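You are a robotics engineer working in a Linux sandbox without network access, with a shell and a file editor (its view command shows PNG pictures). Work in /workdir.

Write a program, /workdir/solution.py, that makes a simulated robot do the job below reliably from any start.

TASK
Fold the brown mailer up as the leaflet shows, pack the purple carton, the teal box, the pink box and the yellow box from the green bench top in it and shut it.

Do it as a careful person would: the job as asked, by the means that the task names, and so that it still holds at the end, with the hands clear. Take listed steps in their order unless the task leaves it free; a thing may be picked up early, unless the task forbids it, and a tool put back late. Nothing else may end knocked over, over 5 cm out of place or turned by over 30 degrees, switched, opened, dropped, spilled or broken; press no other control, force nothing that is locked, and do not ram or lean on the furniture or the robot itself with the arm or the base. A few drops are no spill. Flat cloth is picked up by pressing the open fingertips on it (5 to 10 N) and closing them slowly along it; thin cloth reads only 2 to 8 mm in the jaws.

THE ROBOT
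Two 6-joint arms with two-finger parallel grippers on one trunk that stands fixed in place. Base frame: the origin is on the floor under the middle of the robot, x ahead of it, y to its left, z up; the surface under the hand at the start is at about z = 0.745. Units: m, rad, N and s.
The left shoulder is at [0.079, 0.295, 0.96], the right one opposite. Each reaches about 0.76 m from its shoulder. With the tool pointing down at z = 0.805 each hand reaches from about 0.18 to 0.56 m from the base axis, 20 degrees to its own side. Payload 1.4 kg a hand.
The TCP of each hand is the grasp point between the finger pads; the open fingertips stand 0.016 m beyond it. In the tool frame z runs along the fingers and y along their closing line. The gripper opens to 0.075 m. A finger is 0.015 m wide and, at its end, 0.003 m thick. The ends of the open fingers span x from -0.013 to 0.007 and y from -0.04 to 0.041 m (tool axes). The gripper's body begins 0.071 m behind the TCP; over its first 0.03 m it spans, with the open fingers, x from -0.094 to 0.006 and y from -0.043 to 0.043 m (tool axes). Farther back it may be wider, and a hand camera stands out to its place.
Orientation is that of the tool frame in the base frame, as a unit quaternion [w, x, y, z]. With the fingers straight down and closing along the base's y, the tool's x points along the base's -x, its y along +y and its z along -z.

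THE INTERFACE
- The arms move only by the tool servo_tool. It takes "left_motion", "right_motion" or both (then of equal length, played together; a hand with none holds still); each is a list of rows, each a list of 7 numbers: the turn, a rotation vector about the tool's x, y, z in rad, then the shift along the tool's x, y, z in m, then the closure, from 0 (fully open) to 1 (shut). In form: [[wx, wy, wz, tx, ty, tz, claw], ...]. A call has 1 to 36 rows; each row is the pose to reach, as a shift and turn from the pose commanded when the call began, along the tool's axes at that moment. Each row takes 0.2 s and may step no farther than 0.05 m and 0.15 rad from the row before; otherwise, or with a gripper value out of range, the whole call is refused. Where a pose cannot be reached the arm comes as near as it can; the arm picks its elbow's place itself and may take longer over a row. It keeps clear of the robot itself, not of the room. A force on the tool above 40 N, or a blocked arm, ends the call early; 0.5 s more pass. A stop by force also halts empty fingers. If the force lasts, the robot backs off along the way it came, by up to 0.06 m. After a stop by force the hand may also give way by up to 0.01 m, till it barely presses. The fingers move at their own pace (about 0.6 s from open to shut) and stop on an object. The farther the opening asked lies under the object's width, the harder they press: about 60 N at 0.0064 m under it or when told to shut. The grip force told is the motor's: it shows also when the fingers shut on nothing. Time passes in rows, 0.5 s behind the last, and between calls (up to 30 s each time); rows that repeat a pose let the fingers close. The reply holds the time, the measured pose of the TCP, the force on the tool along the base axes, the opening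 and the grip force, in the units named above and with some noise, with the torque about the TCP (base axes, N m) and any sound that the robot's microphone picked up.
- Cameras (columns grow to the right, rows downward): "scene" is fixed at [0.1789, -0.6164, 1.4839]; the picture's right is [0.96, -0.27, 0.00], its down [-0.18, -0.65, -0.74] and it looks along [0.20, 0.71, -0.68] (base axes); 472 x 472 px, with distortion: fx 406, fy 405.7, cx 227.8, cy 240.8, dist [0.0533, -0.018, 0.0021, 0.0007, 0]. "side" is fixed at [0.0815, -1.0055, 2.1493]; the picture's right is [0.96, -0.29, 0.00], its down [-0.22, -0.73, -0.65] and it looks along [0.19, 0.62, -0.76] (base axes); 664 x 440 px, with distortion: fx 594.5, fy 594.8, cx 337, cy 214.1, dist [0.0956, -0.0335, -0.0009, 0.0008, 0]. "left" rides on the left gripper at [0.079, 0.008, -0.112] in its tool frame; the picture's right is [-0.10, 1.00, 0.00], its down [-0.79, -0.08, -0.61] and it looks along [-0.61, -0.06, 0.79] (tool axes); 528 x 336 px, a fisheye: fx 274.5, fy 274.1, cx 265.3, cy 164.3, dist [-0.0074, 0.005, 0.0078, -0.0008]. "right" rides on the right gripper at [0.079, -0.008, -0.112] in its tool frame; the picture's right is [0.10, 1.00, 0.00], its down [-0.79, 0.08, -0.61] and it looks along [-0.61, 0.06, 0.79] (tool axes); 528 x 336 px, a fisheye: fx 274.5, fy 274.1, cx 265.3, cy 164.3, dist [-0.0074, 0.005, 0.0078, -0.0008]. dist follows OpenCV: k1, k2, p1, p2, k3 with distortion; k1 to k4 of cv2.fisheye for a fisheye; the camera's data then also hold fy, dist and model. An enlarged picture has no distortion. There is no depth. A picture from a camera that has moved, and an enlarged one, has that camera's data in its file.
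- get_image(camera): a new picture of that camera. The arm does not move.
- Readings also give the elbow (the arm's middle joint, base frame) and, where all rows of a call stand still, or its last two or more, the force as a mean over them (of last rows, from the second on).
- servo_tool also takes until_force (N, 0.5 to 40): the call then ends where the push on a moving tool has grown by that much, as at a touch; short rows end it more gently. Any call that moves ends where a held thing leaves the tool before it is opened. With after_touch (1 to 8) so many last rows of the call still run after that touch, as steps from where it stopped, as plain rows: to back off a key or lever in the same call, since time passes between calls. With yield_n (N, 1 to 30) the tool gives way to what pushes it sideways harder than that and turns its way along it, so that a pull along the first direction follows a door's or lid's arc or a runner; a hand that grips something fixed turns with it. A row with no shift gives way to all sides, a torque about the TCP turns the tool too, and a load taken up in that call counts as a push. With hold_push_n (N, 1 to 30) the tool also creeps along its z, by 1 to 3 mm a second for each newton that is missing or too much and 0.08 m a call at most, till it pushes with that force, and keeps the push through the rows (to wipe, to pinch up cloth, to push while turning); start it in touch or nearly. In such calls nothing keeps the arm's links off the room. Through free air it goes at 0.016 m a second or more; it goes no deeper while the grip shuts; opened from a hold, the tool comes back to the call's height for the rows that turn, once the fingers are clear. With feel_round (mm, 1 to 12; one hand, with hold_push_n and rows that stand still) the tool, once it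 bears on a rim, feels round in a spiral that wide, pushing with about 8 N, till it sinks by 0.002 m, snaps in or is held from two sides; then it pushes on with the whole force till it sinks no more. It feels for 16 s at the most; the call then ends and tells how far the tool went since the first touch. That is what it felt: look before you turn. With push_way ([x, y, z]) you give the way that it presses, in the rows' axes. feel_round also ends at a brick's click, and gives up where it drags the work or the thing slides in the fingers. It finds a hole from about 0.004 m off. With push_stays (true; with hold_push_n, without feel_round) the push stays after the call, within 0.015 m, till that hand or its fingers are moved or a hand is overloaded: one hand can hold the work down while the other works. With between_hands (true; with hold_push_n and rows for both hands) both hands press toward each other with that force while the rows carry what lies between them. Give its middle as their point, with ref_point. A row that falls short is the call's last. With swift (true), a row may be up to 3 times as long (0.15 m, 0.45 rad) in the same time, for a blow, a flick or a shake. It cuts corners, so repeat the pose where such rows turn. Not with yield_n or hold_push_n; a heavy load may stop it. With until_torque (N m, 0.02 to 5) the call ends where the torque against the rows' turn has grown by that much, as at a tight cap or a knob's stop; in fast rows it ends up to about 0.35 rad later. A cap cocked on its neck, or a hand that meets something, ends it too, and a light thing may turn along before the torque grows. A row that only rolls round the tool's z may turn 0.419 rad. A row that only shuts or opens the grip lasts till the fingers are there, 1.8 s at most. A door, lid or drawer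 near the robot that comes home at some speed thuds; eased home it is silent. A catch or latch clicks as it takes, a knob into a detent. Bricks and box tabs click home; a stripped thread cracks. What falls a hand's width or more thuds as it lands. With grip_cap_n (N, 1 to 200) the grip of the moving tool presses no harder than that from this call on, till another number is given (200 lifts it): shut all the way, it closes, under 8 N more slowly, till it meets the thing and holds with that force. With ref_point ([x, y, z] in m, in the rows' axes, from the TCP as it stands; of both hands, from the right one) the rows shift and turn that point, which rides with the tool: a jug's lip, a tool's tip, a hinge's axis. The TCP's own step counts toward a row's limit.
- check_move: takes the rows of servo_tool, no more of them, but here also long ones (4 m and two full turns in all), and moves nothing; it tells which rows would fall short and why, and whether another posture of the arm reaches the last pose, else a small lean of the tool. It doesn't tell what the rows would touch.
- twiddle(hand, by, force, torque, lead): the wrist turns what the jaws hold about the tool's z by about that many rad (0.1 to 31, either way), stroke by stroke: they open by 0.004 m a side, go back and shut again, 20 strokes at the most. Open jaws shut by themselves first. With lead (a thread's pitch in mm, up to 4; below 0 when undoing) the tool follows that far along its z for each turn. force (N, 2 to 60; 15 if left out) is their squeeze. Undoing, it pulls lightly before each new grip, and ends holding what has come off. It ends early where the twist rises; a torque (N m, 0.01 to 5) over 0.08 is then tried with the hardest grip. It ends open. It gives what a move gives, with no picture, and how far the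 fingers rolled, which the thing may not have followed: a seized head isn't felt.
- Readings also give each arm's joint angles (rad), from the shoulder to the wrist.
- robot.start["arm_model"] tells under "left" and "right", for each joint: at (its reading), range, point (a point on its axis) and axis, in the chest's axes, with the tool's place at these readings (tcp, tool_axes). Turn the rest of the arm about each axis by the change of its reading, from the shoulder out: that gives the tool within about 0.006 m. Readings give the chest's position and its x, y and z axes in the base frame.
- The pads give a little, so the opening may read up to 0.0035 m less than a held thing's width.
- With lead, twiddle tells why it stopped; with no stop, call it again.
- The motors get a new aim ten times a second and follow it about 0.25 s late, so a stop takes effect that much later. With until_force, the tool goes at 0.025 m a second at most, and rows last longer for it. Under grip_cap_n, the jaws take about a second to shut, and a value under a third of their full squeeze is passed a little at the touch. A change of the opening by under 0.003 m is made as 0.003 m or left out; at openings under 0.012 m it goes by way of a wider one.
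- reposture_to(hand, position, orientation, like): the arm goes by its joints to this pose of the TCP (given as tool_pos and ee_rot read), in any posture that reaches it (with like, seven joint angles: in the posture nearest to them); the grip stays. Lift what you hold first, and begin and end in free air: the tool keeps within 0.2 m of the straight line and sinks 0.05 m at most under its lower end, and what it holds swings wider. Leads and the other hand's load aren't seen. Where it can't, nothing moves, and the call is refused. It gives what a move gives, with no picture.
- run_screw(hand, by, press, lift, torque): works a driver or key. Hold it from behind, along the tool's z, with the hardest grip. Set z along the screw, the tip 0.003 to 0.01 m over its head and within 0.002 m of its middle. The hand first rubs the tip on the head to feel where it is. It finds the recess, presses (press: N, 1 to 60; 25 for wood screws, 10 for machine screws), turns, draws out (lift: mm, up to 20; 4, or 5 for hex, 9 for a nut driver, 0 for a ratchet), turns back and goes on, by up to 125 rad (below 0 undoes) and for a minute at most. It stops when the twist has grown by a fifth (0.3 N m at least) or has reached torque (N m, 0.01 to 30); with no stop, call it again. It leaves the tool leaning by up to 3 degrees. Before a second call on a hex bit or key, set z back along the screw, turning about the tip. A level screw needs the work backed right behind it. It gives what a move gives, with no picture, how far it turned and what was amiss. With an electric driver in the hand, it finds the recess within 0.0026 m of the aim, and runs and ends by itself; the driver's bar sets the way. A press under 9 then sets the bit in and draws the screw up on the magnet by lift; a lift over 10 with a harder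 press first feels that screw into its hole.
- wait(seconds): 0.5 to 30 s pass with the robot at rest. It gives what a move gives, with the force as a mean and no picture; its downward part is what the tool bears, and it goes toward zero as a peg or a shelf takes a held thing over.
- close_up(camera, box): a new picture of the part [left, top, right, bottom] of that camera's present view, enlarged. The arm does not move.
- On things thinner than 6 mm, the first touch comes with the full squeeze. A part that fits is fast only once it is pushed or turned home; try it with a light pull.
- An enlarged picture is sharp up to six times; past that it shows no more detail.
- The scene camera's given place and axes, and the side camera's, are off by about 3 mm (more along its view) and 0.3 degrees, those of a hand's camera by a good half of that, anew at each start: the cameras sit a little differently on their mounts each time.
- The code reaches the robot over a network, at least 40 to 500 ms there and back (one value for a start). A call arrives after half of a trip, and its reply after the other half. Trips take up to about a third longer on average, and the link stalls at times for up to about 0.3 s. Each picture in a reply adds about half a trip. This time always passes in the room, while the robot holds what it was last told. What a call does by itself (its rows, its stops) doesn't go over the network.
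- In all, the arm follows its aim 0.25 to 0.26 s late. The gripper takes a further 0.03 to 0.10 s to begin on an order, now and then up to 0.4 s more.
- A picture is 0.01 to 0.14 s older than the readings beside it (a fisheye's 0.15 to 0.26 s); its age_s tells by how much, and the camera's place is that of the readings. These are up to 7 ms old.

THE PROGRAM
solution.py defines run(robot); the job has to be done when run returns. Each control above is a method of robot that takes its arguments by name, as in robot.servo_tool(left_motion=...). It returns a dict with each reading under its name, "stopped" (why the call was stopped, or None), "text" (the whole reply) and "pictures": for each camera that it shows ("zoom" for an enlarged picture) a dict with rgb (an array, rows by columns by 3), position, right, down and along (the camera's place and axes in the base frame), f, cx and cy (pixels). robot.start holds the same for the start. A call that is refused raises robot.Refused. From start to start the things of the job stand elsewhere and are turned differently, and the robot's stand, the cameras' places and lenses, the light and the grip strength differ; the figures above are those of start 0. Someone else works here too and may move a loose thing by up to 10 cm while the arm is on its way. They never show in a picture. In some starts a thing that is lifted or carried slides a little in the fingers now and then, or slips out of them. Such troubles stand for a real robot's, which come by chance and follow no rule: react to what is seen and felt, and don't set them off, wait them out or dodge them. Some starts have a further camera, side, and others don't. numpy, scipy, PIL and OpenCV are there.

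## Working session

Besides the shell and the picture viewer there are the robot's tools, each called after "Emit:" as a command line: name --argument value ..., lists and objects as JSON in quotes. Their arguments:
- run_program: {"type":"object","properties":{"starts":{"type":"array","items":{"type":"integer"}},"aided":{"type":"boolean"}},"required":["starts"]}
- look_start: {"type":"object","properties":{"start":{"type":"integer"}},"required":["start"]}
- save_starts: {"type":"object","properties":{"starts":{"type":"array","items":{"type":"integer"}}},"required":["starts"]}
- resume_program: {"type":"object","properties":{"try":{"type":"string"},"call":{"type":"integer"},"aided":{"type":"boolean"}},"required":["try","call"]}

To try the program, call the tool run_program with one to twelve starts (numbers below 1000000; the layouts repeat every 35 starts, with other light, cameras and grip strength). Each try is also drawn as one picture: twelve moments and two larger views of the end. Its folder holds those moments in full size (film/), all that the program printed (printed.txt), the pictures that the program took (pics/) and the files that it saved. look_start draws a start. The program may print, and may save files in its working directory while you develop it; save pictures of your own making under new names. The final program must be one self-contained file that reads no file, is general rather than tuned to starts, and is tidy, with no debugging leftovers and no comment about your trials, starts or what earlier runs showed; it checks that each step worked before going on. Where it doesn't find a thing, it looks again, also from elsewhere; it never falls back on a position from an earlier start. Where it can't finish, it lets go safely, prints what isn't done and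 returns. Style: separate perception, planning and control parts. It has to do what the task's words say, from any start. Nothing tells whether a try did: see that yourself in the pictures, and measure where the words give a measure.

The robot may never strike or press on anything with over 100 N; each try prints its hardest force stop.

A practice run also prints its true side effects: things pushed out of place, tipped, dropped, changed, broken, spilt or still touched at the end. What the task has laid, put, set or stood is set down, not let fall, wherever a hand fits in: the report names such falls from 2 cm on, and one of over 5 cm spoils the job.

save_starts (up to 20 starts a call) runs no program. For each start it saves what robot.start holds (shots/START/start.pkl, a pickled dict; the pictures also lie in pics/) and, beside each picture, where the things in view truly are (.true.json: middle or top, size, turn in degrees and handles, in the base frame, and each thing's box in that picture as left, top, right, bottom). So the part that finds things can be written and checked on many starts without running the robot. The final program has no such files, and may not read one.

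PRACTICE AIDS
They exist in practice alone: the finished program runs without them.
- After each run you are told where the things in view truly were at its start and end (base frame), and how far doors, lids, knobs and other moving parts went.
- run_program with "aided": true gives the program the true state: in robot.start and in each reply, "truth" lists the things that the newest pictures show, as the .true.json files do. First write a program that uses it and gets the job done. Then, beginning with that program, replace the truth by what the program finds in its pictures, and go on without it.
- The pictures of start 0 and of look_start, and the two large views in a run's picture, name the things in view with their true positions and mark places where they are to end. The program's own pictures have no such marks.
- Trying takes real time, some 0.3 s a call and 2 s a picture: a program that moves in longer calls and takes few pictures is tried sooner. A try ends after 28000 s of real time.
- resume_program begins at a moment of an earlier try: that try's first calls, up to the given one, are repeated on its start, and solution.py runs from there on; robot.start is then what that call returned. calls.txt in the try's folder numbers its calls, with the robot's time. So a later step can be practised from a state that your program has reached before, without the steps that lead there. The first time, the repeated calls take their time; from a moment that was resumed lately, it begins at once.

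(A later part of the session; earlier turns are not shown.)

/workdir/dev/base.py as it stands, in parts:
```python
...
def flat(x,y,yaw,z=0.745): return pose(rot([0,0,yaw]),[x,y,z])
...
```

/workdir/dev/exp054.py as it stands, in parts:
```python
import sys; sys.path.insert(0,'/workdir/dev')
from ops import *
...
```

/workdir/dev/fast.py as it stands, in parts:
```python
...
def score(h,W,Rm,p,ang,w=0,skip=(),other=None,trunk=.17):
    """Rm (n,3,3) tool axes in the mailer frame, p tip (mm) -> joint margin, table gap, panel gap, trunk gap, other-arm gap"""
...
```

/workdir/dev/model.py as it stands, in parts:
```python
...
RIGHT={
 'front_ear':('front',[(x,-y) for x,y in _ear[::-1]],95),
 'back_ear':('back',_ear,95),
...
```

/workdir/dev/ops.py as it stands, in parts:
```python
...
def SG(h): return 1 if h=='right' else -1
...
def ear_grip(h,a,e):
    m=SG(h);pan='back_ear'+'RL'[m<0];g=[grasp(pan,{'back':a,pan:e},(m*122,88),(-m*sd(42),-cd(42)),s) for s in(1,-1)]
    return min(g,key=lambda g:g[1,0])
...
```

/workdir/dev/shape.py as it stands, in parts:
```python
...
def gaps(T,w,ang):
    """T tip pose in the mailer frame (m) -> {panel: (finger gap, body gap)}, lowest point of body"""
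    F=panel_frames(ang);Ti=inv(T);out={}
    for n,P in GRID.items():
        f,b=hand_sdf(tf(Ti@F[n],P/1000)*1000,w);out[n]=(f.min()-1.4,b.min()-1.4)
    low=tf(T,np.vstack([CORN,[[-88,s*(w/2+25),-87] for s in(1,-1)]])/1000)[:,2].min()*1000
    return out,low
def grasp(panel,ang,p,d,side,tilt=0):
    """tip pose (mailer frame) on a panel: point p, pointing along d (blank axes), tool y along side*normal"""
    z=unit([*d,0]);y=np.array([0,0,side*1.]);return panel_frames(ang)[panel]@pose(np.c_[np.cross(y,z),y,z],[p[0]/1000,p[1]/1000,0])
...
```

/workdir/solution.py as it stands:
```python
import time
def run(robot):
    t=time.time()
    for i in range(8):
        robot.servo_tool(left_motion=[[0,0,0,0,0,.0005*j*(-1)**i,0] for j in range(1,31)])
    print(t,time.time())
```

Emit:
run_program --starts '[1,2,3,4,5,6,7,8]' --aided true

```text
start 1: the program ran to its end; ended at 53 s after 8 calls; force stops 0; side effects: none; picture: runs/055_start1/film.png
truly, at the start (base frame, m): brown mailer middle [0.339, 0.056, 0.746], turned -81.0 degrees; purple carton middle [0.51, -0.233, 0.759], turned 2.0 degrees; brown mailer inside top [0.343, 0.056, 0.748], turned -81.0 degrees; teal box middle [0.408, -0.24, 0.753], turned -2.0 degrees; pink box middle [0.496, 0.334, 0.753], turned 79.0 degrees; yellow box middle [0.388, 0.398, 0.753], turned 115.0 degrees; brown mailer right front ear middle [0.269, -0.079, 0.746], turned to -0.0 degrees (shut 90.0, open 0.0); brown mailer right outer wall middle [0.361, -0.075, 0.746], turned to -0.0 degrees (shut 90.0, open 0.0); brown mailer front wall middle [0.248, 0.04, 0.746], turned to 0.0 degrees (shut 90.0, open 0.0); brown mailer right wall top middle [0.367, -0.112, 0.746], turned to 0.0 degrees (shut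 90.0, open 0.0); brown mailer right inner wall middle [0.373, -0.148, 0.746], turned to 0.0 degrees (shut 90.0, open 0.0); brown mailer left outer wall middle [0.318, 0.186, 0.746], turned to -0.0 degrees (shut 90.0, open 0.0); brown mailer left wall top middle [0.312, 0.223, 0.746], turned to 0.0 degrees (shut 90.0, open 0.0); brown mailer left front ear middle [0.229, 0.16, 0.746], turned to -0.0 degrees (shut 90.0, open 0.0); brown mailer right back ear middle [0.449, -0.049, 0.746], turned to 0.0 degrees (shut 90.0, open 0.0); brown mailer left inner wall middle [0.306, 0.259, 0.746], turned to 0.0 degrees (shut 90.0, open 0.0)
truly, at the end (base frame, m): brown mailer middle [0.339, 0.056, 0.746], turned -81.0 degrees; purple carton middle [0.51, -0.233, 0.759], turned 2.0 degrees; brown mailer inside top [0.343, 0.056, 0.748], turned -81.0 degrees; teal box middle [0.408, -0.24, 0.753], turned -2.0 degrees; pink box middle [0.496, 0.334, 0.753], turned 79.0 degrees; yellow box middle [0.388, 0.398, 0.753], turned 115.0 degrees; brown mailer right front ear middle [0.269, -0.079, 0.746], turned to -0.0 degrees (shut 90.0, open 0.0); brown mailer right outer wall middle [0.361, -0.075, 0.746], turned to -0.0 degrees (shut 90.0, open 0.0); brown mailer front wall middle [0.248, 0.04, 0.746], turned to 0.0 degrees (shut 90.0, open 0.0); brown mailer right wall top middle [0.367, -0.112, 0.746], turned to 0.0 degrees (shut 90.0, open 0.0); brown mailer right inner wall middle [0.373, -0.148, 0.746], turned to 0.0 degrees (shut 90.0, open 0.0); brown mailer left outer wall middle [0.318, 0.186, 0.746], turned to -0.0 degrees (shut 90.0, open 0.0); brown mailer left wall top middle [0.312, 0.223, 0.746], turned to 0.0 degrees (shut 90.0, open 0.0); brown mailer left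 front ear middle [0.229, 0.16, 0.746], turned to -0.0 degrees (shut 90.0, open 0.0); brown mailer right back ear middle [0.449, -0.049, 0.746], turned to 0.0 degrees (shut 90.0, open 0.0); brown mailer left inner wall middle [0.306, 0.259, 0.746], turned to 0.0 degrees (shut 90.0, open 0.0)
truly, parts that move: brown mailer right front ear turns from 90 (shut) to 0 (open) degrees: -0 at the start, -0 to -0 on the way, -0 at the end; brown mailer right outer wall turns from 90 (shut) to 0 (open) degrees: -0 at the start, -0 to -0 on the way, -0 at the end; brown mailer front wall turns from 90 (shut) to 0 (open) degrees: 0 at the start, 0 to 0 on the way, 0 at the end; brown mailer right wall top turns from 90 (shut) to 0 (open) degrees: 0 at the start, 0 to 0 on the way, 0 at the end; brown mailer right inner wall turns from 90 (shut) to 0 (open) degrees: 0 at the start, 0 to 0 on the way, 0 at the end; brown mailer left outer wall turns from 90 (shut) to 0 (open) degrees: -0 at the start, -0 to -0 on the way, -0 at the end; brown mailer left wall top turns from 90 (shut) to 0 (open) degrees: 0 at the start, 0 to 0 on the way, 0 at the end; brown mailer left front ear turns from 90 (shut) to 0 (open) degrees: -0 at the start, -0 to -0 on the way, -0 at the end
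1798287971.0763686 1798288051.0761323

start 2: the program ran to its end; ended at 53 s after 8 calls; force stops 0; side effects: none; picture: runs/055_start2/film.png
truly, at the start (base frame, m): brown mailer middle [0.45, 0.015, 0.746], turned -126.0 degrees; purple carton middle [0.369, -0.334, 0.759], turned -63.0 degrees; brown mailer inside top [0.453, 0.012, 0.748], turned -126.0 degrees; teal box middle [0.542, -0.313, 0.753], turned 151.0 degrees; pink box middle [0.561, 0.277, 0.753], turned 75.0 degrees; yellow box middle [0.357, 0.287, 0.753], turned 78.0 degrees; brown mailer right wall top middle [0.35, -0.122, 0.746], turned to 0.0 degrees (shut 90.0, open 0.0); brown mailer right inner wall middle [0.328, -0.152, 0.746], turned to 0.0 degrees (shut 90.0, open 0.0); brown mailer right outer wall middle [0.372, -0.092, 0.746], turned to -0.0 degrees (shut 90.0, open 0.0); brown mailer right front ear middle [0.305, -0.029, 0.746], turned to -0.0 degrees (shut 90.0, open 0.0); brown mailer right back ear middle [0.453, -0.137, 0.746], turned to 0.0 degrees (shut 90.0, open 0.0); brown mailer front wall middle [0.375, 0.069, 0.746], turned to 0.0 degrees (shut 90.0, open 0.0); brown mailer back wall middle [0.525, -0.04, 0.746], turned to -0.0 degrees (shut 90.0, open 0.0); brown mailer right lid wing middle [0.533, -0.185, 0.746], turned to 0.0 degrees (shut 90.0, open 0.0); brown mailer left front ear middle [0.447, 0.167, 0.746], turned to -0.0 degrees (shut 90.0, open 0.0); brown mailer lid middle [0.599, -0.094, 0.746], turned to -0.0 degrees (shut 90.0, open 0.0)
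truly, at the end (base frame, m): brown mailer middle [0.45, 0.015, 0.746], turned -126.0 degrees; purple carton middle [0.369, -0.334, 0.759], turned -63.0 degrees; brown mailer inside top [0.453, 0.012, 0.748], turned -126.0 degrees; teal box middle [0.542, -0.313, 0.753], turned 151.0 degrees; pink box middle [0.561, 0.277, 0.753], turned 75.0 degrees; yellow box middle [0.357, 0.287, 0.753], turned 78.0 degrees; brown mailer right wall top middle [0.35, -0.122, 0.746], turned to 0.0 degrees (shut 90.0, open 0.0); brown mailer right inner wall middle [0.328, -0.152, 0.746], turned to 0.0 degrees (shut 90.0, open 0.0); brown mailer right outer wall middle [0.372, -0.092, 0.746], turned to -0.0 degrees (shut 90.0, open 0.0); brown mailer right front ear middle [0.305, -0.029, 0.746], turned to -0.0 degrees (shut 90.0, open 0.0); brown mailer right back ear middle [0.453, -0.137, 0.746], turned to 0.0 degrees (shut 90.0, open 0.0); brown mailer front wall middle [0.375, 0.069, 0.746], turned to 0.0 degrees (shut 90.0, open 0.0); brown mailer back wall middle [0.525, -0.04, 0.746], turned to -0.0 degrees (shut 90.0, open 0.0); brown mailer right lid wing middle [0.533, -0.185, 0.746], turned to 0.0 degrees (shut 90.0, open 0.0); brown mailer left front ear middle [0.447, 0.167, 0.746], turned to -0.0 degrees (shut 90.0, open 0.0); brown mailer lid middle [0.599, -0.094, 0.746], turned to -0.0 degrees (shut 90.0, open 0.0)
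truly, parts that move: brown mailer right wall top turns from 90 (shut) to 0 (open) degrees: 0 at the start, 0 to 0 on the way, 0 at the end; brown mailer right inner wall turns from 90 (shut) to 0 (open) degrees: 0 at the start, 0 to 0 on the way, 0 at the end; brown mailer right outer wall turns from 90 (shut) to 0 (open) degrees: -0 at the start, -0 to -0 on the way, -0 at the end; brown mailer right front ear turns from 90 (shut) to 0 (open) degrees: -0 at the start, -0 to -0 on the way, -0 at the end; brown mailer right back ear turns from 90 (shut) to 0 (open) degrees: 0 at the start, 0 to 0 on the way, 0 at the end; brown mailer front wall turns from 90 (shut) to 0 (open) degrees: 0 at the start, 0 to 0 on the way, 0 at the end; brown mailer back wall turns from 90 (shut) to 0 (open) degrees: -0 at the start, -0 to -0 on the way, -0 at the end; brown mailer right lid wing turns from 90 (shut) to 0 (open) degrees: 0 at the start, 0 to 0 on the way, 0 at the end
1798287920.0817902 1798288001.453969

start 3: the program ran to its end; ended at 53 s after 8 calls; force stops 0; side effects: none; picture: runs/055_start3/film.png
truly, at the start (base frame, m): brown mailer middle [0.394, 0.023, 0.747], turned -117.0 degrees; purple carton middle [0.569, -0.24, 0.759], turned -8.0 degrees; brown mailer inside top [0.398, 0.021, 0.748], turned -117.0 degrees; teal box middle [0.413, -0.21, 0.753], turned 132.0 degrees; pink box middle [0.443, 0.436, 0.753], turned -49.0 degrees; yellow box middle [0.601, 0.157, 0.753], turned -161.0 degrees; brown mailer right front ear middle [0.258, -0.044, 0.747], turned to -0.0 degrees (shut 90.0, open 0.0); brown mailer right outer wall middle [0.334, -0.095, 0.746], turned to -0.0 degrees (shut 90.0, open 0.0); brown mailer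 right wall top middle [0.318, -0.128, 0.746], turned to 0.0 degrees (shut 90.0, open 0.0); brown mailer right inner wall middle [0.301, -0.161, 0.746], turned to 0.0 degrees (shut 90.0, open 0.0); brown mailer front wall middle [0.311, 0.065, 0.747], turned to 0.0 degrees (shut 90.0, open 0.0); brown mailer left front ear middle [0.367, 0.173, 0.747], turned to -0.0 degrees (shut 90.0, open 0.0); brown mailer right back ear middle [0.421, -0.126, 0.746], turned to 0.0 degrees (shut 90.0, open 0.0); brown mailer left outer wall middle [0.454, 0.142, 0.747], turned to -0.0 degrees (shut 90.0, open 0.0); brown mailer back wall middle [0.477, -0.019, 0.747], turned to 0.0 degrees (shut 90.0, open 0.0); brown mailer left wall top middle [0.471, 0.175, 0.747], turned to -0.0 degrees (shut 90.0, open 0.0)
truly, at the end (base frame, m): brown mailer middle [0.394, 0.023, 0.747], turned -117.0 degrees; purple carton middle [0.569, -0.24, 0.759], turned -8.0 degrees; brown mailer inside top [0.398, 0.021, 0.748], turned -117.0 degrees; teal box middle [0.413, -0.21, 0.753], turned 132.0 degrees; pink box middle [0.443, 0.436, 0.753], turned -49.0 degrees; yellow box middle [0.601, 0.157, 0.753], turned -161.0 degrees; brown mailer right front ear middle [0.258, -0.044, 0.747], turned to -0.0 degrees (shut 90.0, open 0.0); brown mailer right outer wall middle [0.334, -0.095, 0.746], turned to -0.0 degrees (shut 90.0, open 0.0); brown mailer right wall top middle [0.318, -0.128, 0.746], turned to 0.0 degrees (shut 90.0, open 0.0); brown mailer right inner wall middle [0.301, -0.161, 0.746], turned to 0.0 degrees (shut 90.0, open 0.0); brown mailer left front ear middle [0.367, 0.173, 0.747], turned to -0.0 degrees (shut 90.0, open 0.0); brown mailer front wall middle [0.311, 0.065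, 0.747], turned to 0.0 degrees (shut 90.0, open 0.0); brown mailer right back ear middle [0.421, -0.126, 0.746], turned to 0.0 degrees (shut 90.0, open 0.0); brown mailer left outer wall middle [0.454, 0.142, 0.747], turned to -0.0 degrees (shut 90.0, open 0.0); brown mailer left wall top middle [0.471, 0.175, 0.747], turned to -0.0 degrees (shut 90.0, open 0.0); brown mailer back wall middle [0.477, -0.019, 0.747], turned to 0.0 degrees (shut 90.0, open 0.0)
truly, parts that move: brown mailer right front ear turns from 90 (shut) to 0 (open) degrees: -0 at the start, -0 to -0 on the way, -0 at the end; brown mailer right outer wall turns from 90 (shut) to 0 (open) degrees: -0 at the start, -0 to -0 on the way, -0 at the end; brown mailer right wall top turns from 90 (shut) to 0 (open) degrees: 0 at the start, 0 to 0 on the way, 0 at the end; brown mailer right inner wall turns from 90 (shut) to 0 (open) degrees: 0 at the start, 0 to 0 on the way, 0 at the end; brown mailer front wall turns from 90 (shut) to 0 (open) degrees: 0 at the start, 0 to 0 on the way, 0 at the end; brown mailer left front ear turns from 90 (shut) to 0 (open) degrees: -0 at the start, -0 to -0 on the way, -0 at the end; brown mailer right back ear turns from 90 (shut) to 0 (open) degrees: 0 at the start, 0 to 0 on the way, 0 at the end; brown mailer left outer wall turns from 90 (shut) to 0 (open) degrees: -0 at the start, -0 to -0 on the way, -0 at the end
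1798287921.6337068 1798287997.807924

start 4: the program ran to its end; ended at 53 s after 8 calls; force stops 0; side effects: none; picture: runs/055_start4/film.png
truly, at the start (base frame, m): brown mailer middle [0.328, 0.029, 0.746], turned -97.0 degrees; purple carton middle [0.278, -0.267, 0.759], turned -94.0 degrees; brown mailer inside top [0.332, 0.029, 0.748], turned -97.0 degrees; teal box middle [0.532, -0.239, 0.753], turned -103.0 degrees; pink box middle [0.327, 0.354, 0.753], turned 64.0 degrees; yellow box middle [0.242, 0.301, 0.753], turned 96.0 degrees; brown mailer right outer wall middle [0.312, -0.102, 0.746], turned to -0.0 degrees (shut 90.0, open 0.0); brown mailer left wall top middle [0.348, 0.198, 0.746], turned to 0.0 degrees (shut 90.0, open 0.0); brown mailer right wall top middle [0.308, -0.139, 0.746], turned to 0.0 degrees (shut 90.0, open 0.0); brown mailer left inner wall middle [0.352, 0.235, 0.746], turned to 0.0 degrees (shut 90.0, open 0.0); brown mailer left outer wall middle [0.343, 0.161, 0.746], turned to -0.0 degrees (shut 90.0, open 0.0); brown mailer right inner wall middle [0.304, -0.176, 0.746], turned to 0.0 degrees (shut 90.0, open 0.0); brown mailer right front ear middle [0.223, -0.08, 0.746], turned to -0.0 degrees (shut 90.0, open 0.0); brown mailer right back ear middle [0.405, -0.102, 0.746], turned to 0.0 degrees (shut 90.0, open 0.0); brown mailer left front ear middle [0.251, 0.16, 0.746], turned to -0.0 degrees (shut 90.0, open 0.0); brown mailer left back ear middle [0.433, 0.139, 0.746], turned to 0.0 degrees (shut 90.0, open 0.0)
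truly, at the end (base frame, m): brown mailer middle [0.328, 0.029, 0.746], turned -97.0 degrees; purple carton middle [0.278, -0.267, 0.759], turned -94.0 degrees; brown mailer inside top [0.332, 0.029, 0.748], turned -97.0 degrees; teal box middle [0.532, -0.239, 0.753], turned -103.0 degrees; pink box middle [0.327, 0.354, 0.753], turned 64.0 degrees; yellow box middle [0.242, 0.301, 0.753], turned 96.0 degrees; brown mailer left wall top middle [0.348, 0.198, 0.746], turned to 0.0 degrees (shut 90.0, open 0.0); brown mailer left inner wall middle [0.352, 0.235, 0.746], turned to 0.0 degrees (shut 90.0, open 0.0); brown mailer left outer wall middle [0.343, 0.161, 0.746], turned to -0.0 degrees (shut 90.0, open 0.0); brown mailer right outer wall middle [0.312, -0.102, 0.746], turned to -0.0 degrees (shut 90.0, open 0.0); brown mailer right wall top middle [0.308, -0.139, 0.746], turned to 0.0 degrees (shut 90.0, open 0.0); brown mailer right inner wall middle [0.304, -0.176, 0.746], turned to 0.0 degrees (shut 90.0, open 0.0); brown mailer left front ear middle [0.251, 0.16, 0.746], turned to -0.0 degrees (shut 90.0, open 0.0); brown mailer right front ear middle [0.223, -0.08, 0.746], turned to -0.0 degrees (shut 90.0, open 0.0); brown mailer right back ear middle [0.405, -0.102, 0.746], turned to 0.0 degrees (shut 90.0, open 0.0); brown mailer left back ear middle [0.433, 0.139, 0.746], turned to 0.0 degrees (shut 90.0, open 0.0)
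truly, parts that move: brown mailer right outer wall turns from 90 (shut) to 0 (open) degrees: -0 at the start, -0 to -0 on the way, -0 at the end; brown mailer left wall top turns from 90 (shut) to 0 (open) degrees: 0 at the start, 0 to 0 on the way, 0 at the end; brown mailer right wall top turns from 90 (shut) to 0 (open) degrees: 0 at the start, 0 to 0 on the way, 0 at the end; brown mailer left inner wall turns from 90 (shut) to 0 (open) degrees: 0 at the start, 0 to 0 on the way, 0 at the end; brown mailer left outer wall turns from 90 (shut) to 0 (open) degrees: -0 at the start, -0 to -0 on the way, -0 at the end; brown mailer right inner wall turns from 90 (shut) to 0 (open) degrees: 0 at the start, 0 to 0 on the way, 0 at the end; brown mailer right front ear turns from 90 (shut) to 0 (open) degrees: -0 at the start, -0 to -0 on the way, -0 at the end; brown mailer right back ear turns from 90 (shut) to 0 (open) degrees: 0 at the start, 0 to 0 on the way, 0 at the end
1798287969.7715418 1798288049.1378844

start 5: the program ran to its end; ended at 54 s after 8 calls; force stops 0; side effects: none; picture: runs/055_start5/film.png
truly, at the start (base frame, m): brown mailer middle [0.291, 0.012, 0.746], turned -113.0 degrees; purple carton middle [0.362, -0.329, 0.759], turned -136.0 degrees; brown mailer inside top [0.295, 0.01, 0.748], turned -113.0 degrees; teal box middle [0.573, -0.225, 0.753], turned 80.0 degrees; pink box middle [0.333, 0.366, 0.753], turned -30.0 degrees; yellow box middle [0.245, 0.299, 0.753], turned -71.0 degrees; brown mailer left inner wall middle [0.371, 0.202, 0.746], turned to 0.0 degrees (shut 90.0, open 0.0); brown mailer right back ear middle [0.329, -0.136, 0.746], turned to 0.0 degrees (shut 90.0, open 0.0); brown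 mailer left wall top middle [0.357, 0.168, 0.746], turned to 0.0 degrees (shut 90.0, open 0.0); brown mailer right outer wall middle [0.24, -0.111, 0.746], turned to -0.0 degrees (shut 90.0, open 0.0); brown mailer left outer wall middle [0.342, 0.134, 0.746], turned to -0.0 degrees (shut 90.0, open 0.0); brown mailer right wall top middle [0.226, -0.145, 0.746], turned to 0.0 degrees (shut 90.0, open 0.0); brown mailer right inner wall middle [0.212, -0.179, 0.746], turned to 0.0 degrees (shut 90.0, open 0.0); brown mailer right lid wing middle [0.419, -0.163, 0.746], turned to 0.0 degrees (shut 90.0, open 0.0); brown mailer left back ear middle [0.423, 0.088, 0.746], turned to 0.0 degrees (shut 90.0, open 0.0); brown mailer back wall middle [0.377, -0.024, 0.746], turned to -0.0 degrees (shut 90.0, open 0.0)
truly, at the end (base frame, m): brown mailer middle [0.291, 0.012, 0.746], turned -113.0 degrees; purple carton middle [0.362, -0.329, 0.759], turned -136.0 degrees; brown mailer inside top [0.295, 0.01, 0.748], turned -113.0 degrees; teal box middle [0.573, -0.225, 0.753], turned 80.0 degrees; pink box middle [0.333, 0.366, 0.753], turned -30.0 degrees; yellow box middle [0.245, 0.299, 0.753], turned -71.0 degrees; brown mailer left inner wall middle [0.371, 0.202, 0.746], turned to 0.0 degrees (shut 90.0, open 0.0); brown mailer left wall top middle [0.357, 0.168, 0.746], turned to 0.0 degrees (shut 90.0, open 0.0); brown mailer right back ear middle [0.329, -0.136, 0.746], turned to 0.0 degrees (shut 90.0, open 0.0); brown mailer left outer wall middle [0.342, 0.134, 0.746], turned to -0.0 degrees (shut 90.0, open 0.0); brown mailer right outer wall middle [0.24, -0.111, 0.746], turned to -0.0 degrees (shut 90.0, open 0.0); brown mailer right wall top middle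 [0.226, -0.145, 0.746], turned to 0.0 degrees (shut 90.0, open 0.0); brown mailer right inner wall middle [0.212, -0.179, 0.746], turned to 0.0 degrees (shut 90.0, open 0.0); brown mailer left back ear middle [0.423, 0.088, 0.746], turned to 0.0 degrees (shut 90.0, open 0.0); brown mailer right lid wing middle [0.419, -0.163, 0.746], turned to 0.0 degrees (shut 90.0, open 0.0); brown mailer left front ear middle [0.254, 0.159, 0.746], turned to -0.0 degrees (shut 90.0, open 0.0)
truly, parts that move: brown mailer left inner wall turns from 90 (shut) to 0 (open) degrees: 0 at the start, 0 to 0 on the way, 0 at the end; brown mailer right back ear turns from 90 (shut) to 0 (open) degrees: 0 at the start, 0 to 0 on the way, 0 at the end; brown mailer left wall top turns from 90 (shut) to 0 (open) degrees: 0 at the start, 0 to 0 on the way, 0 at the end; brown mailer right outer wall turns from 90 (shut) to 0 (open) degrees: -0 at the start, -0 to -0 on the way, -0 at the end; brown mailer left outer wall turns from 90 (shut) to 0 (open) degrees: -0 at the start, -0 to -0 on the way, -0 at the end; brown mailer right wall top turns from 90 (shut) to 0 (open) degrees: 0 at the start, 0 to 0 on the way, 0 at the end; brown mailer right inner wall turns from 90 (shut) to 0 (open) degrees: 0 at the start, 0 to 0 on the way, 0 at the end; brown mailer right lid wing turns from 90 (shut) to 0 (open) degrees: 0 at the start, 0 to 0 on the way, 0 at the end
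1798287966.2008972 1798288045.4301846

start 6: the program ran to its end; ended at 55 s after 8 calls; force stops 0; side effects: none; picture: runs/055_start6/film.png
truly, at the start (base frame, m): brown mailer middle [0.369, 0.018, 0.746], turned -101.0 degrees; purple carton middle [0.338, -0.304, 0.759], turned 17.0 degrees; brown mailer inside top [0.372, 0.017, 0.748], turned -101.0 degrees; teal box middle [0.466, -0.234, 0.753], turned 161.0 degrees; pink box middle [0.258, 0.324, 0.753], turned 22.0 degrees; yellow box middle [0.547, 0.232, 0.753], turned -75.0 degrees; brown mailer right inner wall middle [0.328, -0.185, 0.746], turned to 0.0 degrees (shut 90.0, open 0.0); brown mailer right wall top middle [0.335, -0.149, 0.746], turned to 0.0 degrees (shut 90.0, open 0.0); brown mailer right outer wall middle [0.343, -0.112, 0.746], turned to -0.0 degrees (shut 90.0, open 0.0); brown mailer right back ear middle [0.435, -0.119, 0.746], turned to 0.0 degrees (shut 90.0, open 0.0); brown mailer right front ear middle [0.255, -0.083, 0.746], turned to -0.0 degrees (shut 90.0, open 0.0); brown mailer left front ear middle [0.302, 0.155, 0.746], turned to -0.0 degrees (shut 90.0, open 0.0); brown mailer left outer wall middle [0.394, 0.148, 0.746], turned to -0.0 degrees (shut 90.0, open 0.0); brown mailer left wall top middle [0.402, 0.185, 0.746], turned to 0.0 degrees (shut 90.0, open 0.0); brown mailer right lid wing middle [0.528, -0.128, 0.746], turned to 0.0 degrees (shut 90.0, open 0.0); brown mailer left inner wall middle [0.409, 0.221, 0.746], turned to 0.0 degrees (shut 90.0, open 0.0)
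truly, at the end (base frame, m): brown mailer middle [0.369, 0.018, 0.746], turned -101.0 degrees; purple carton middle [0.338, -0.304, 0.759], turned 17.0 degrees; brown mailer inside top [0.372, 0.017, 0.748], turned -101.0 degrees; teal box middle [0.466, -0.234, 0.753], turned 161.0 degrees; pink box middle [0.258, 0.324, 0.753], turned 22.0 degrees; yellow box middle [0.547, 0.232, 0.753], turned -75.0 degrees; brown mailer right inner wall middle [0.328, -0.185, 0.746], turned to 0.0 degrees (shut 90.0, open 0.0); brown mailer right wall top middle [0.335, -0.149, 0.746], turned to 0.0 degrees (shut 90.0, open 0.0); brown mailer right outer wall middle [0.343, -0.112, 0.746], turned to -0.0 degrees (shut 90.0, open 0.0); brown mailer right back ear middle [0.435, -0.119, 0.746], turned to 0.0 degrees (shut 90.0, open 0.0); brown mailer left front ear middle [0.302, 0.155, 0.746], turned to -0.0 degrees (shut 90.0, open 0.0); brown mailer right front ear middle [0.255, -0.083, 0.746], turned to -0.0 degrees (shut 90.0, open 0.0); brown mailer left outer wall middle [0.394, 0.148, 0.746], turned to -0.0 degrees (shut 90.0, open 0.0); brown mailer left wall top middle [0.402, 0.185, 0.746], turned to 0.0 degrees (shut 90.0, open 0.0); brown mailer right lid wing middle [0.528, -0.128, 0.746], turned to 0.0 degrees (shut 90.0, open 0.0); brown mailer left inner wall middle [0.409, 0.221, 0.746], turned to 0.0 degrees (shut 90.0, open 0.0)
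truly, parts that move: brown mailer right inner wall turns from 90 (shut) to 0 (open) degrees: 0 at the start, 0 to 0 on the way, 0 at the end; brown mailer right wall top turns from 90 (shut) to 0 (open) degrees: 0 at the start, 0 to 0 on the way, 0 at the end; brown mailer right outer wall turns from 90 (shut) to 0 (open) degrees: -0 at the start, -0 to -0 on the way, -0 at the end; brown mailer right back ear turns from 90 (shut) to 0 (open) degrees: 0 at the start, 0 to 0 on the way, 0 at the end; brown mailer right front ear turns from 90 (shut) to 0 (open) degrees: -0 at the start, -0 to -0 on the way, -0 at the end; brown mailer left front ear turns from 90 (shut) to 0 (open) degrees: -0 at the start, -0 to -0 on the way, -0 at the end; brown mailer left outer wall turns from 90 (shut) to 0 (open) degrees: -0 at the start, -0 to -0 on the way, -0 at the end; brown mailer left wall top turns from 90 (shut) to 0 (open) degrees: 0 at the start, 0 to 0 on the way, 0 at the end
1798287918.7234015 1798287999.0033503

start 7: the program ran to its end; ended at 54 s after 8 calls; force stops 0; side effects: none; picture: runs/055_start7/film.png
truly, at the start (base frame, m): brown mailer middle [0.436, 0.059, 0.746], turned -104.0 degrees; purple carton middle [0.679, -0.209, 0.759], turned -124.0 degrees; brown mailer inside top [0.439, 0.058, 0.748], turned -104.0 degrees; teal box middle [0.552, -0.23, 0.753], turned -134.0 degrees; pink box middle [0.373, 0.38, 0.753], turned 81.0 degrees; yellow box middle [0.361, 0.295, 0.753], turned 167.0 degrees; brown mailer left front ear middle [0.376, 0.199, 0.746], turned to -0.0 degrees (shut 90.0, open 0.0); brown mailer front wall middle [0.346, 0.081, 0.746], turned to 0.0 degrees (shut 90.0, open 0.0); brown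 mailer left outer wall middle [0.468, 0.187, 0.746], turned to -0.0 degrees (shut 90.0, open 0.0); brown mailer left wall top middle [0.477, 0.223, 0.746], turned to 0.0 degrees (shut 90.0, open 0.0); brown mailer right front ear middle [0.317, -0.037, 0.746], turned to -0.0 degrees (shut 90.0, open 0.0); brown mailer left inner wall middle [0.486, 0.259, 0.746], turned to 0.0 degrees (shut 90.0, open 0.0); brown mailer right outer wall middle [0.403, -0.07, 0.746], turned to -0.0 degrees (shut 90.0, open 0.0); brown mailer left back ear middle [0.554, 0.154, 0.746], turned to 0.0 degrees (shut 90.0, open 0.0); brown mailer back wall middle [0.526, 0.036, 0.746], turned to -0.0 degrees (shut 90.0, open 0.0); brown mailer right inner wall middle [0.385, -0.142, 0.746], turned to 0.0 degrees (shut 90.0, open 0.0)
truly, at the end (base frame, m): brown mailer middle [0.436, 0.059, 0.746], turned -104.0 degrees; purple carton middle [0.679, -0.209, 0.759], turned -124.0 degrees; brown mailer inside top [0.439, 0.058, 0.748], turned -104.0 degrees; teal box middle [0.552, -0.23, 0.753], turned -134.0 degrees; pink box middle [0.373, 0.38, 0.753], turned 81.0 degrees; yellow box middle [0.361, 0.295, 0.753], turned 167.0 degrees; brown mailer left front ear middle [0.376, 0.199, 0.746], turned to -0.0 degrees (shut 90.0, open 0.0); brown mailer front wall middle [0.346, 0.081, 0.746], turned to 0.0 degrees (shut 90.0, open 0.0); brown mailer left outer wall middle [0.468, 0.187, 0.746], turned to -0.0 degrees (shut 90.0, open 0.0); brown mailer left wall top middle [0.477, 0.223, 0.746], turned to 0.0 degrees (shut 90.0, open 0.0); brown mailer right front ear middle [0.317, -0.037, 0.746], turned to -0.0 degrees (shut 90.0, open 0.0); brown mailer left inner wall middle [0.486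, 0.259, 0.746], turned to 0.0 degrees (shut 90.0, open 0.0); brown mailer right outer wall middle [0.403, -0.07, 0.746], turned to -0.0 degrees (shut 90.0, open 0.0); brown mailer left back ear middle [0.554, 0.154, 0.746], turned to 0.0 degrees (shut 90.0, open 0.0); brown mailer back wall middle [0.526, 0.036, 0.746], turned to -0.0 degrees (shut 90.0, open 0.0); brown mailer right inner wall middle [0.385, -0.142, 0.746], turned to 0.0 degrees (shut 90.0, open 0.0)
truly, parts that move: brown mailer left front ear turns from 90 (shut) to 0 (open) degrees: -0 at the start, -0 to -0 on the way, -0 at the end; brown mailer front wall turns from 90 (shut) to 0 (open) degrees: 0 at the start, 0 to 0 on the way, 0 at the end; brown mailer left outer wall turns from 90 (shut) to 0 (open) degrees: -0 at the start, -0 to -0 on the way, -0 at the end; brown mailer left wall top turns from 90 (shut) to 0 (open) degrees: 0 at the start, 0 to 0 on the way, 0 at the end; brown mailer right front ear turns from 90 (shut) to 0 (open) degrees: -0 at the start, -0 to -0 on the way, -0 at the end; brown mailer left inner wall turns from 90 (shut) to 0 (open) degrees: 0 at the start, 0 to 0 on the way, 0 at the end; brown mailer right outer wall turns from 90 (shut) to 0 (open) degrees: -0 at the start, -0 to -0 on the way, -0 at the end; brown mailer left back ear turns from 90 (shut) to 0 (open) degrees: 0 at the start, 0 to 0 on the way, 0 at the end
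1798287919.2859232 1798287996.1148882

start 8: the program ran to its end; ended at 54 s after 8 calls; force stops 0; side effects: none; picture: runs/055_start8/film.png
truly, at the start (base frame, m): brown mailer middle [0.378, 0.107, 0.746], turned -95.0 degrees; purple carton middle [0.391, -0.239, 0.759], turned 12.0 degrees; brown mailer inside top [0.382, 0.106, 0.748], turned -95.0 degrees; teal box middle [0.631, -0.172, 0.753], turned -150.0 degrees; pink box middle [0.364, 0.4, 0.753], turned 170.0 degrees; yellow box middle [0.619, 0.284, 0.753], turned 113.0 degrees; brown mailer right front ear middle [0.276, -0.006, 0.746], turned to -0.0 degrees (shut 90.0, open 0.0); brown mailer right wall top middle [0.363, -0.062, 0.746], turned to 0.0 degrees (shut 90.0, open 0.0); brown mailer right inner wall middle [0.36, -0.099, 0.746], turned to 0.0 degrees (shut 90.0, open 0.0); brown mailer right outer wall middle [0.366, -0.025, 0.746], turned to -0.0 degrees (shut 90.0, open 0.0); brown mailer front wall middle [0.286, 0.115, 0.746], turned to 0.0 degrees (shut 90.0, open 0.0); brown mailer left front ear middle [0.298, 0.236, 0.746], turned to -0.0 degrees (shut 90.0, open 0.0); brown mailer left outer wall middle [0.39, 0.239, 0.746], turned to -0.0 degrees (shut 90.0, open 0.0); brown mailer left wall top middle [0.393, 0.276, 0.746], turned to 0.0 degrees (shut 90.0, open 0.0); brown mailer left inner wall middle [0.397, 0.312, 0.746], turned to 0.0 degrees (shut 90.0, open 0.0); brown mailer right back ear middle [0.459, -0.022, 0.746], turned to 0.0 degrees (shut 90.0, open 0.0)
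truly, at the end (base frame, m): brown mailer middle [0.378, 0.107, 0.746], turned -95.0 degrees; purple carton middle [0.391, -0.239, 0.759], turned 12.0 degrees; brown mailer inside top [0.382, 0.106, 0.748], turned -95.0 degrees; teal box middle [0.631, -0.172, 0.753], turned -150.0 degrees; pink box middle [0.364, 0.4, 0.753], turned 170.0 degrees; yellow box middle [0.619, 0.284, 0.753], turned 113.0 degrees; brown mailer right front ear middle [0.276, -0.006, 0.746], turned to -0.0 degrees (shut 90.0, open 0.0); brown mailer right wall top middle [0.363, -0.062, 0.746], turned to 0.0 degrees (shut 90.0, open 0.0); brown mailer right inner wall middle [0.36, -0.099, 0.746], turned to 0.0 degrees (shut 90.0, open 0.0); brown mailer front wall middle [0.286, 0.115, 0.746], turned to 0.0 degrees (shut 90.0, open 0.0); brown mailer right outer wall middle [0.366, -0.025, 0.746], turned to -0.0 degrees (shut 90.0, open 0.0); brown mailer left front ear middle [0.298, 0.236, 0.746], turned to -0.0 degrees (shut 90.0, open 0.0); brown mailer left outer wall middle [0.39, 0.239, 0.746], turned to -0.0 degrees (shut 90.0, open 0.0); brown mailer left wall top middle [0.393, 0.276, 0.746], turned to 0.0 degrees (shut 90.0, open 0.0); brown mailer left inner wall middle [0.397, 0.312, 0.746], turned to 0.0 degrees (shut 90.0, open 0.0); brown mailer right back ear middle [0.459, -0.022, 0.746], turned to 0.0 degrees (shut 90.0, open 0.0)
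truly, parts that move: brown mailer right front ear turns from 90 (shut) to 0 (open) degrees: -0 at the start, -0 to -0 on the way, -0 at the end; brown mailer right wall top turns from 90 (shut) to 0 (open) degrees: 0 at the start, 0 to 0 on the way, 0 at the end; brown mailer right inner wall turns from 90 (shut) to 0 (open) degrees: 0 at the start, 0 to 0 on the way, 0 at the end; brown mailer right outer wall turns from 90 (shut) to 0 (open) degrees: -0 at the start, -0 to -0 on the way, -0 at the end; brown mailer front wall turns from 90 (shut) to 0 (open) degrees: 0 at the start, 0 to 0 on the way, 0 at the end; brown mailer left front ear turns from 90 (shut) to 0 (open) degrees: -0 at the start, -0 to -0 on the way, -0 at the end; brown mailer left outer wall turns from 90 (shut) to 0 (open) degrees: -0 at the start, -0 to -0 on the way, -0 at the end; brown mailer left wall top turns from 90 (shut) to 0 (open) degrees: 0 at the start, 0 to 0 on the way, 0 at the end
1798287962.4843612 1798288044.6901028
```

```bash
cd /workdir; for d in $(ls -d runs/* | tail -8); do echo $d; head -2 $d/printed.txt; done
```

```text
runs/055_start1
1798287971.0763686 1798288051.0761323
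runs/055_start2
1798287920.0817902 1798288001.453969
runs/055_start3
1798287921.6337068 1798287997.807924
runs/055_start4
1798287969.7715418 1798288049.1378844
runs/055_start5
1798287966.2008972 1798288045.4301846
runs/055_start6
1798287918.7234015 1798287999.0033503
runs/055_start7
1798287919.2859232 1798287996.1148882
runs/055_start8
1798287962.4843612 1798288044.6901028
```

```bash
cd /workdir; cat runs/048_start24/solution.py; cat runs/050_start24/solution.py; cat > /tmp/k1.py <<'E'
import sys; sys.path.insert(0,'/workdir/dev')
from ops import *
BOX=dict(front=90,back=90,**{k+s:90 for k in('front_ear','back_ear','outer','top','inner') for s in 'RL'})
def wing(h,e,le=30,s=45,y=200,lid=0):
    m=SG(h);pan='wing'+'RL'[m<0];ang=dict(BOX,lid=lid,**{pan:e})
    g=[grasp(pan,ang,(m*(87.4+s),y),(-m*sd(le),-cd(le)),k) for k in(1,-1)]
    return min(g,key=lambda g:g[2,0]),ang,pan
def rep(h,W,T,ang,w=3,skip=()):
    m,tab,gap,tr,og,q,X,rad=score(h,W,T[None,:3,:3],T[:3,3]*1000,ang,w,skip=skip)
    g,low=gaps(T,w,ang);g={k:min(v) for k,v in g.items() if k not in skip};k=min(g,key=g.get)
    return f'{m[0]:.2f}/{tab[0]:.0f}/{tr[0]:.0f}/{k[:5]}{g[k]:.0f}'
for x in(.32,.36,.40):
  for le in(25,35,45):
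    W=flat(x,0,-np.pi/2)
    print(x,le,[rep('right',W,*wing('right',e,le)[:2],skip=('wingR',)) for e in(0,50,90,130,150,160)])
def tuck(t,sl,side,x=45,d=38,lid=0):
    ang=dict(BOX,lid=lid,tuck=t,wingR=92,wingL=92);return grasp('tuck',ang,(x,242+d),(-sd(sl),-cd(sl)),side),ang
for x in(.36,.40,.44):
  for sl in(20,35,50,65):
   for side in(1,-1):
    W=flat(x,0,-np.pi/2)
    print(x,sl,side,[rep('right',W,*tuck(t,sl,side),skip=('tuck',)) for t in(0,30,60,90,105,120)])
E
python3 /tmp/k1.py
```

```text
import sys; sys.path.insert(0,'/workdir/dev')
from ops import *
RESUME=('047_start24',52)
@guarded
def run(robot):
    b=start(robot,24,RESUME);Wf=lambda y,x=.40:flat(x,.04,np.radians(y));be=29;E=lambda th:eg(th,be,118,108)
    for i in range(4): dwell(b,30,['left'])
    T=[Wp(Wf(-88,.42)@E(t),0,F=(0,0,-1-2*(t-85)/55)) for t in(125,110,95,85)];b.go(left=T,w=.4,hold=1,tag='back')
    T=T[-1].T;b.go(left=[Wp(T,30),Wp(T,30),Wp(off(T,z=-60),30),park(b,'left')],right=Wp(pose(DOWN,[.25,-.42,.95]),0),tag='off');b.track();b.see((0,20,60),220);b.log('')
    for i in range(2): dwell(b,30,[])
import sys; sys.path.insert(0,'/workdir/dev')
from ops import *
RESUME=('049_start24',67)
@guarded
def run(robot):
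    b=start(robot,24,RESUME)
    ear(b,'left','back',69);b.go(left=park(b,'left'),quiet=True);drop(b,'right',None)
    take(b,'left',b.ang().get('front',85))
    ear(b,'right','front',90);ear(b,'right','back',b.ang().get('back',66));b.go(right=park(b,'right'),quiet=True);drop(b,'left',None);b.see((0,0,40),150)
    A=b.ang();g=b.W@ear_grip('left',A.get('back',66),A.get('Lback_ear',80))
    b.go(left=[Wp(off(g,z=-z),40) for z in(70,0)],hold=1,quiet=True);b.go(left=Wp(g,0),hold=3,tag='eargrip');b.track()
    G=ear_grip('left',90,88);b.go(left=Wp(b.W@G,0,F=(0,0,-4)),v=.05,hold=1,tag='upright');b.track()
    roll_side(b,'right',G,240,8,(135,));b.see((60,0,40),130)
0.32 25 ['0.66/160/177/tuck16', '0.94/160/87/tuck14', '0.87/160/65/tuck5', '0.47/160/87/tuck-8', '0.19/160/123/tuck-15', '0.01/160/148/tuck-16']
0.32 35 ['0.74/158/173/lid23', '0.74/158/63/lid23', '0.89/158/38/lid23', '0.46/158/63/tuck1', '0.07/158/106/tuck-12', '-0.10/158/134/tuck-16']
0.32 45 ['0.77/149/169/lid24', '0.55/149/44/lid24', '0.74/149/11/lid24', '0.35/149/44/tuck9', '-0.07/149/93/tuck-8', '-0.24/149/124/tuck-16']
0.36 25 ['0.60/160/214/tuck16', '0.96/160/117/tuck14', '0.87/160/85/tuck5', '0.46/160/117/tuck-8', '0.20/160/158/tuck-15', '0.07/160/184/tuck-16']
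0.36 35 ['0.68/158/211/lid23', '0.88/158/96/lid23', '0.99/158/60/lid23', '0.48/158/96/tuck1', '0.10/158/143/tuck-12', '-0.09/158/172/tuck-16']
0.36 45 ['0.74/149/207/lid24', '0.67/149/81/lid24', '0.82/149/38/lid24', '0.47/149/81/tuck9', '-0.03/149/132/tuck-8', '-0.30/149/163/tuck-16']
0.4 25 ['0.51/160/251/tuck16', '0.92/160/151/tuck14', '0.85/160/115/tuck5', '0.43/160/151/tuck-8', '0.13/160/194/tuck-15', '-0.04/160/200/tuck-16']
0.4 35 ['0.59/158/249/lid23', '1.03/158/132/lid23', '1.08/158/92/lid23', '0.47/158/132/tuck1', '0.04/158/181/tuck-12', '-0.24/158/170/tuck-16']
0.4 45 ['0.66/149/246/lid24', '0.82/149/120/lid24', '0.93/149/74/lid24', '0.49/149/120/tuck9', '-0.09/149/172/tuck-8', '-1.00/149/129/tuck-16']
0.36 20 1 ['0.22/241/252/lid27', '0.98/232/190/lid27', '0.62/200/114/lid27', '-0.16/134/-1/wingR22', '-0.75/59/-45/wingR18', '-1.05/-12/-26/front-11']
0.36 20 -1 ['0.06/239/239/lid25', '0.04/229/188/lid25', '0.16/185/121/lid25', '-0.33/134/-1/wingR13', '-0.90/70/-37/wingR-3', '-1.17/6/-15/wingR-8']
0.36 35 1 ['0.47/238/249/lid24', '1.00/229/189/lid24', '0.46/193/113/lid24', '-0.28/134/-1/wingR13', '-0.80/68/-45/wingR8', '-1.05/3/-26/front-11']
0.36 35 -1 ['0.12/233/222/lid21', '0.12/207/188/lid21', '0.25/168/119/lid21', '-0.32/134/5/wingR10', '-0.79/82/-16/wingR-6', '-1.06/27/4/wingR-9']
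0.36 50 1 ['0.72/216/239/lid22', '0.86/209/188/lid22', '0.37/185/113/lid22', '-0.34/134/-0/wingR9', '-0.79/78/-34/wingR-3', '-1.02/20/-15/front-11']
0.36 50 -1 ['0.13/206/210/lid19', '0.16/178/188/lid19', '0.29/152/110/lid19', '-0.22/134/28/wingR6', '-0.61/93/18/wingR-7', '-0.88/50/34/wingR-8']
0.36 65 1 ['0.48/175/228/lid23', '0.66/174/188/lid23', '0.35/170/106/lid23', '-0.30/134/8/wingR6', '-0.67/89/-10/wingR-7', '-0.89/42/7/outer-10']
0.36 65 -1 ['0.05/173/202/lid19', '0.14/150/179/lid19', '0.29/135/113/wingR11', '-0.09/134/66/wingR2', '-0.38/107/61/wingR-7', '-0.63/76/71/wingR-7']
0.4 20 1 ['0.05/241/222/lid27', '0.96/232/223/lid27', '0.71/200/141/lid27', '-0.09/134/4/wingR22', '-0.63/61/-16/wingR18', '-0.92/-10/8/front-11']
0.4 20 -1 ['0.10/239/253/lid25', '0.09/229/223/lid25', '0.21/185/144/lid25', '-0.21/134/12/wingR13', '-0.73/70/-2/wingR-3', '-1.01/7/21/wingR-8']
0.4 35 1 ['0.35/238/251/lid24', '0.99/229/222/lid24', '0.57/193/139/lid24', '-0.18/134/6/wingR13', '-0.66/69/-13/wingR8', '-0.92/3/9/front-11']
0.4 35 -1 ['0.15/233/259/lid21', '0.16/207/223/lid21', '0.28/168/134/lid21', '-0.18/134/29/wingR10', '-0.62/81/22/wingR-6', '-0.90/27/42/wingR-9']
0.4 50 1 ['0.61/216/264/lid22', '0.94/209/222/lid22', '0.50/185/132/lid22', '-0.21/134/15/wingR9', '-0.63/78/1/wingR-3', '-0.87/20/22/front-11']
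0.4 50 -1 ['0.16/206/248/lid19', '0.19/178/223/lid19', '0.31/152/134/lid19', '-0.09/134/61/wingR6', '-0.46/93/57/wingR-7', '-0.72/49/73/wingR-8']
0.4 65 1 ['0.47/175/264/lid23', '0.62/174/223/lid23', '0.50/170/124/lid23', '-0.16/134/36/wingR6', '-0.51/89/28/wingR-7', '-0.73/40/45/outer-10']
0.4 65 -1 ['0.09/173/241/lid19', '0.17/150/211/lid19', '0.31/135/145/wingR11', '0.03/134/103/wingR2', '-0.26/106/100/wingR-7', '-0.49/75/111/wingR-7']
0.44 20 1 ['-1.00/241/189/lid27', '0.93/232/257/lid27', '0.82/200/165/lid27', '-0.01/134/26/wingR22', '-0.51/62/18/wingR18', '-0.79/-9/43/front-11']
0.44 20 -1 ['0.11/239/228/lid25', '0.13/229/257/lid25', '0.24/185/160/lid25', '-0.10/134/39/wingR13', '-0.58/71/35/wingR-3', '-0.86/7/59/wingR-8']
0.44 35 1 ['0.16/238/221/lid24', '0.95/229/257/lid24', '0.69/193/157/lid24', '-0.08/134/29/wingR13', '-0.53/69/23/wingR8', '-0.78/3/46/front-11']
0.44 35 -1 ['0.18/233/242/lid21', '0.19/207/257/lid21', '0.30/168/156/lid21', '-0.06/134/63/wingR10', '-0.48/81/60/wingR-6', '-0.75/27/81/wingR-9']
0.44 50 1 ['0.48/216/244/lid22', '0.91/209/257/lid22', '0.64/185/150/lid22', '-0.09/134/44/wingR9', '-0.49/77/39/wingR-3', '-0.73/19/60/front-11']
0.44 50 -1 ['0.19/206/246/lid19', '0.22/178/246/lid19', '0.33/152/163/lid19', '0.03/134/98/wingR6', '-0.32/93/96/wingR-7', '-0.58/49/112/wingR-8']
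0.44 65 1 ['0.46/175/253/lid23', '0.59/174/247/lid23', '0.66/170/149/lid23', '-0.04/134/70/wingR6', '-0.37/88/67/wingR-7', '-0.59/39/84/outer-10']
0.44 65 -1 ['0.12/173/245/lid19', '0.19/150/232/lid19', '0.32/135/179/wingR11', '0.15/134/141/wingR2', '-0.13/106/139/wingR-7', '-0.37/74/142/wingR-7']
```

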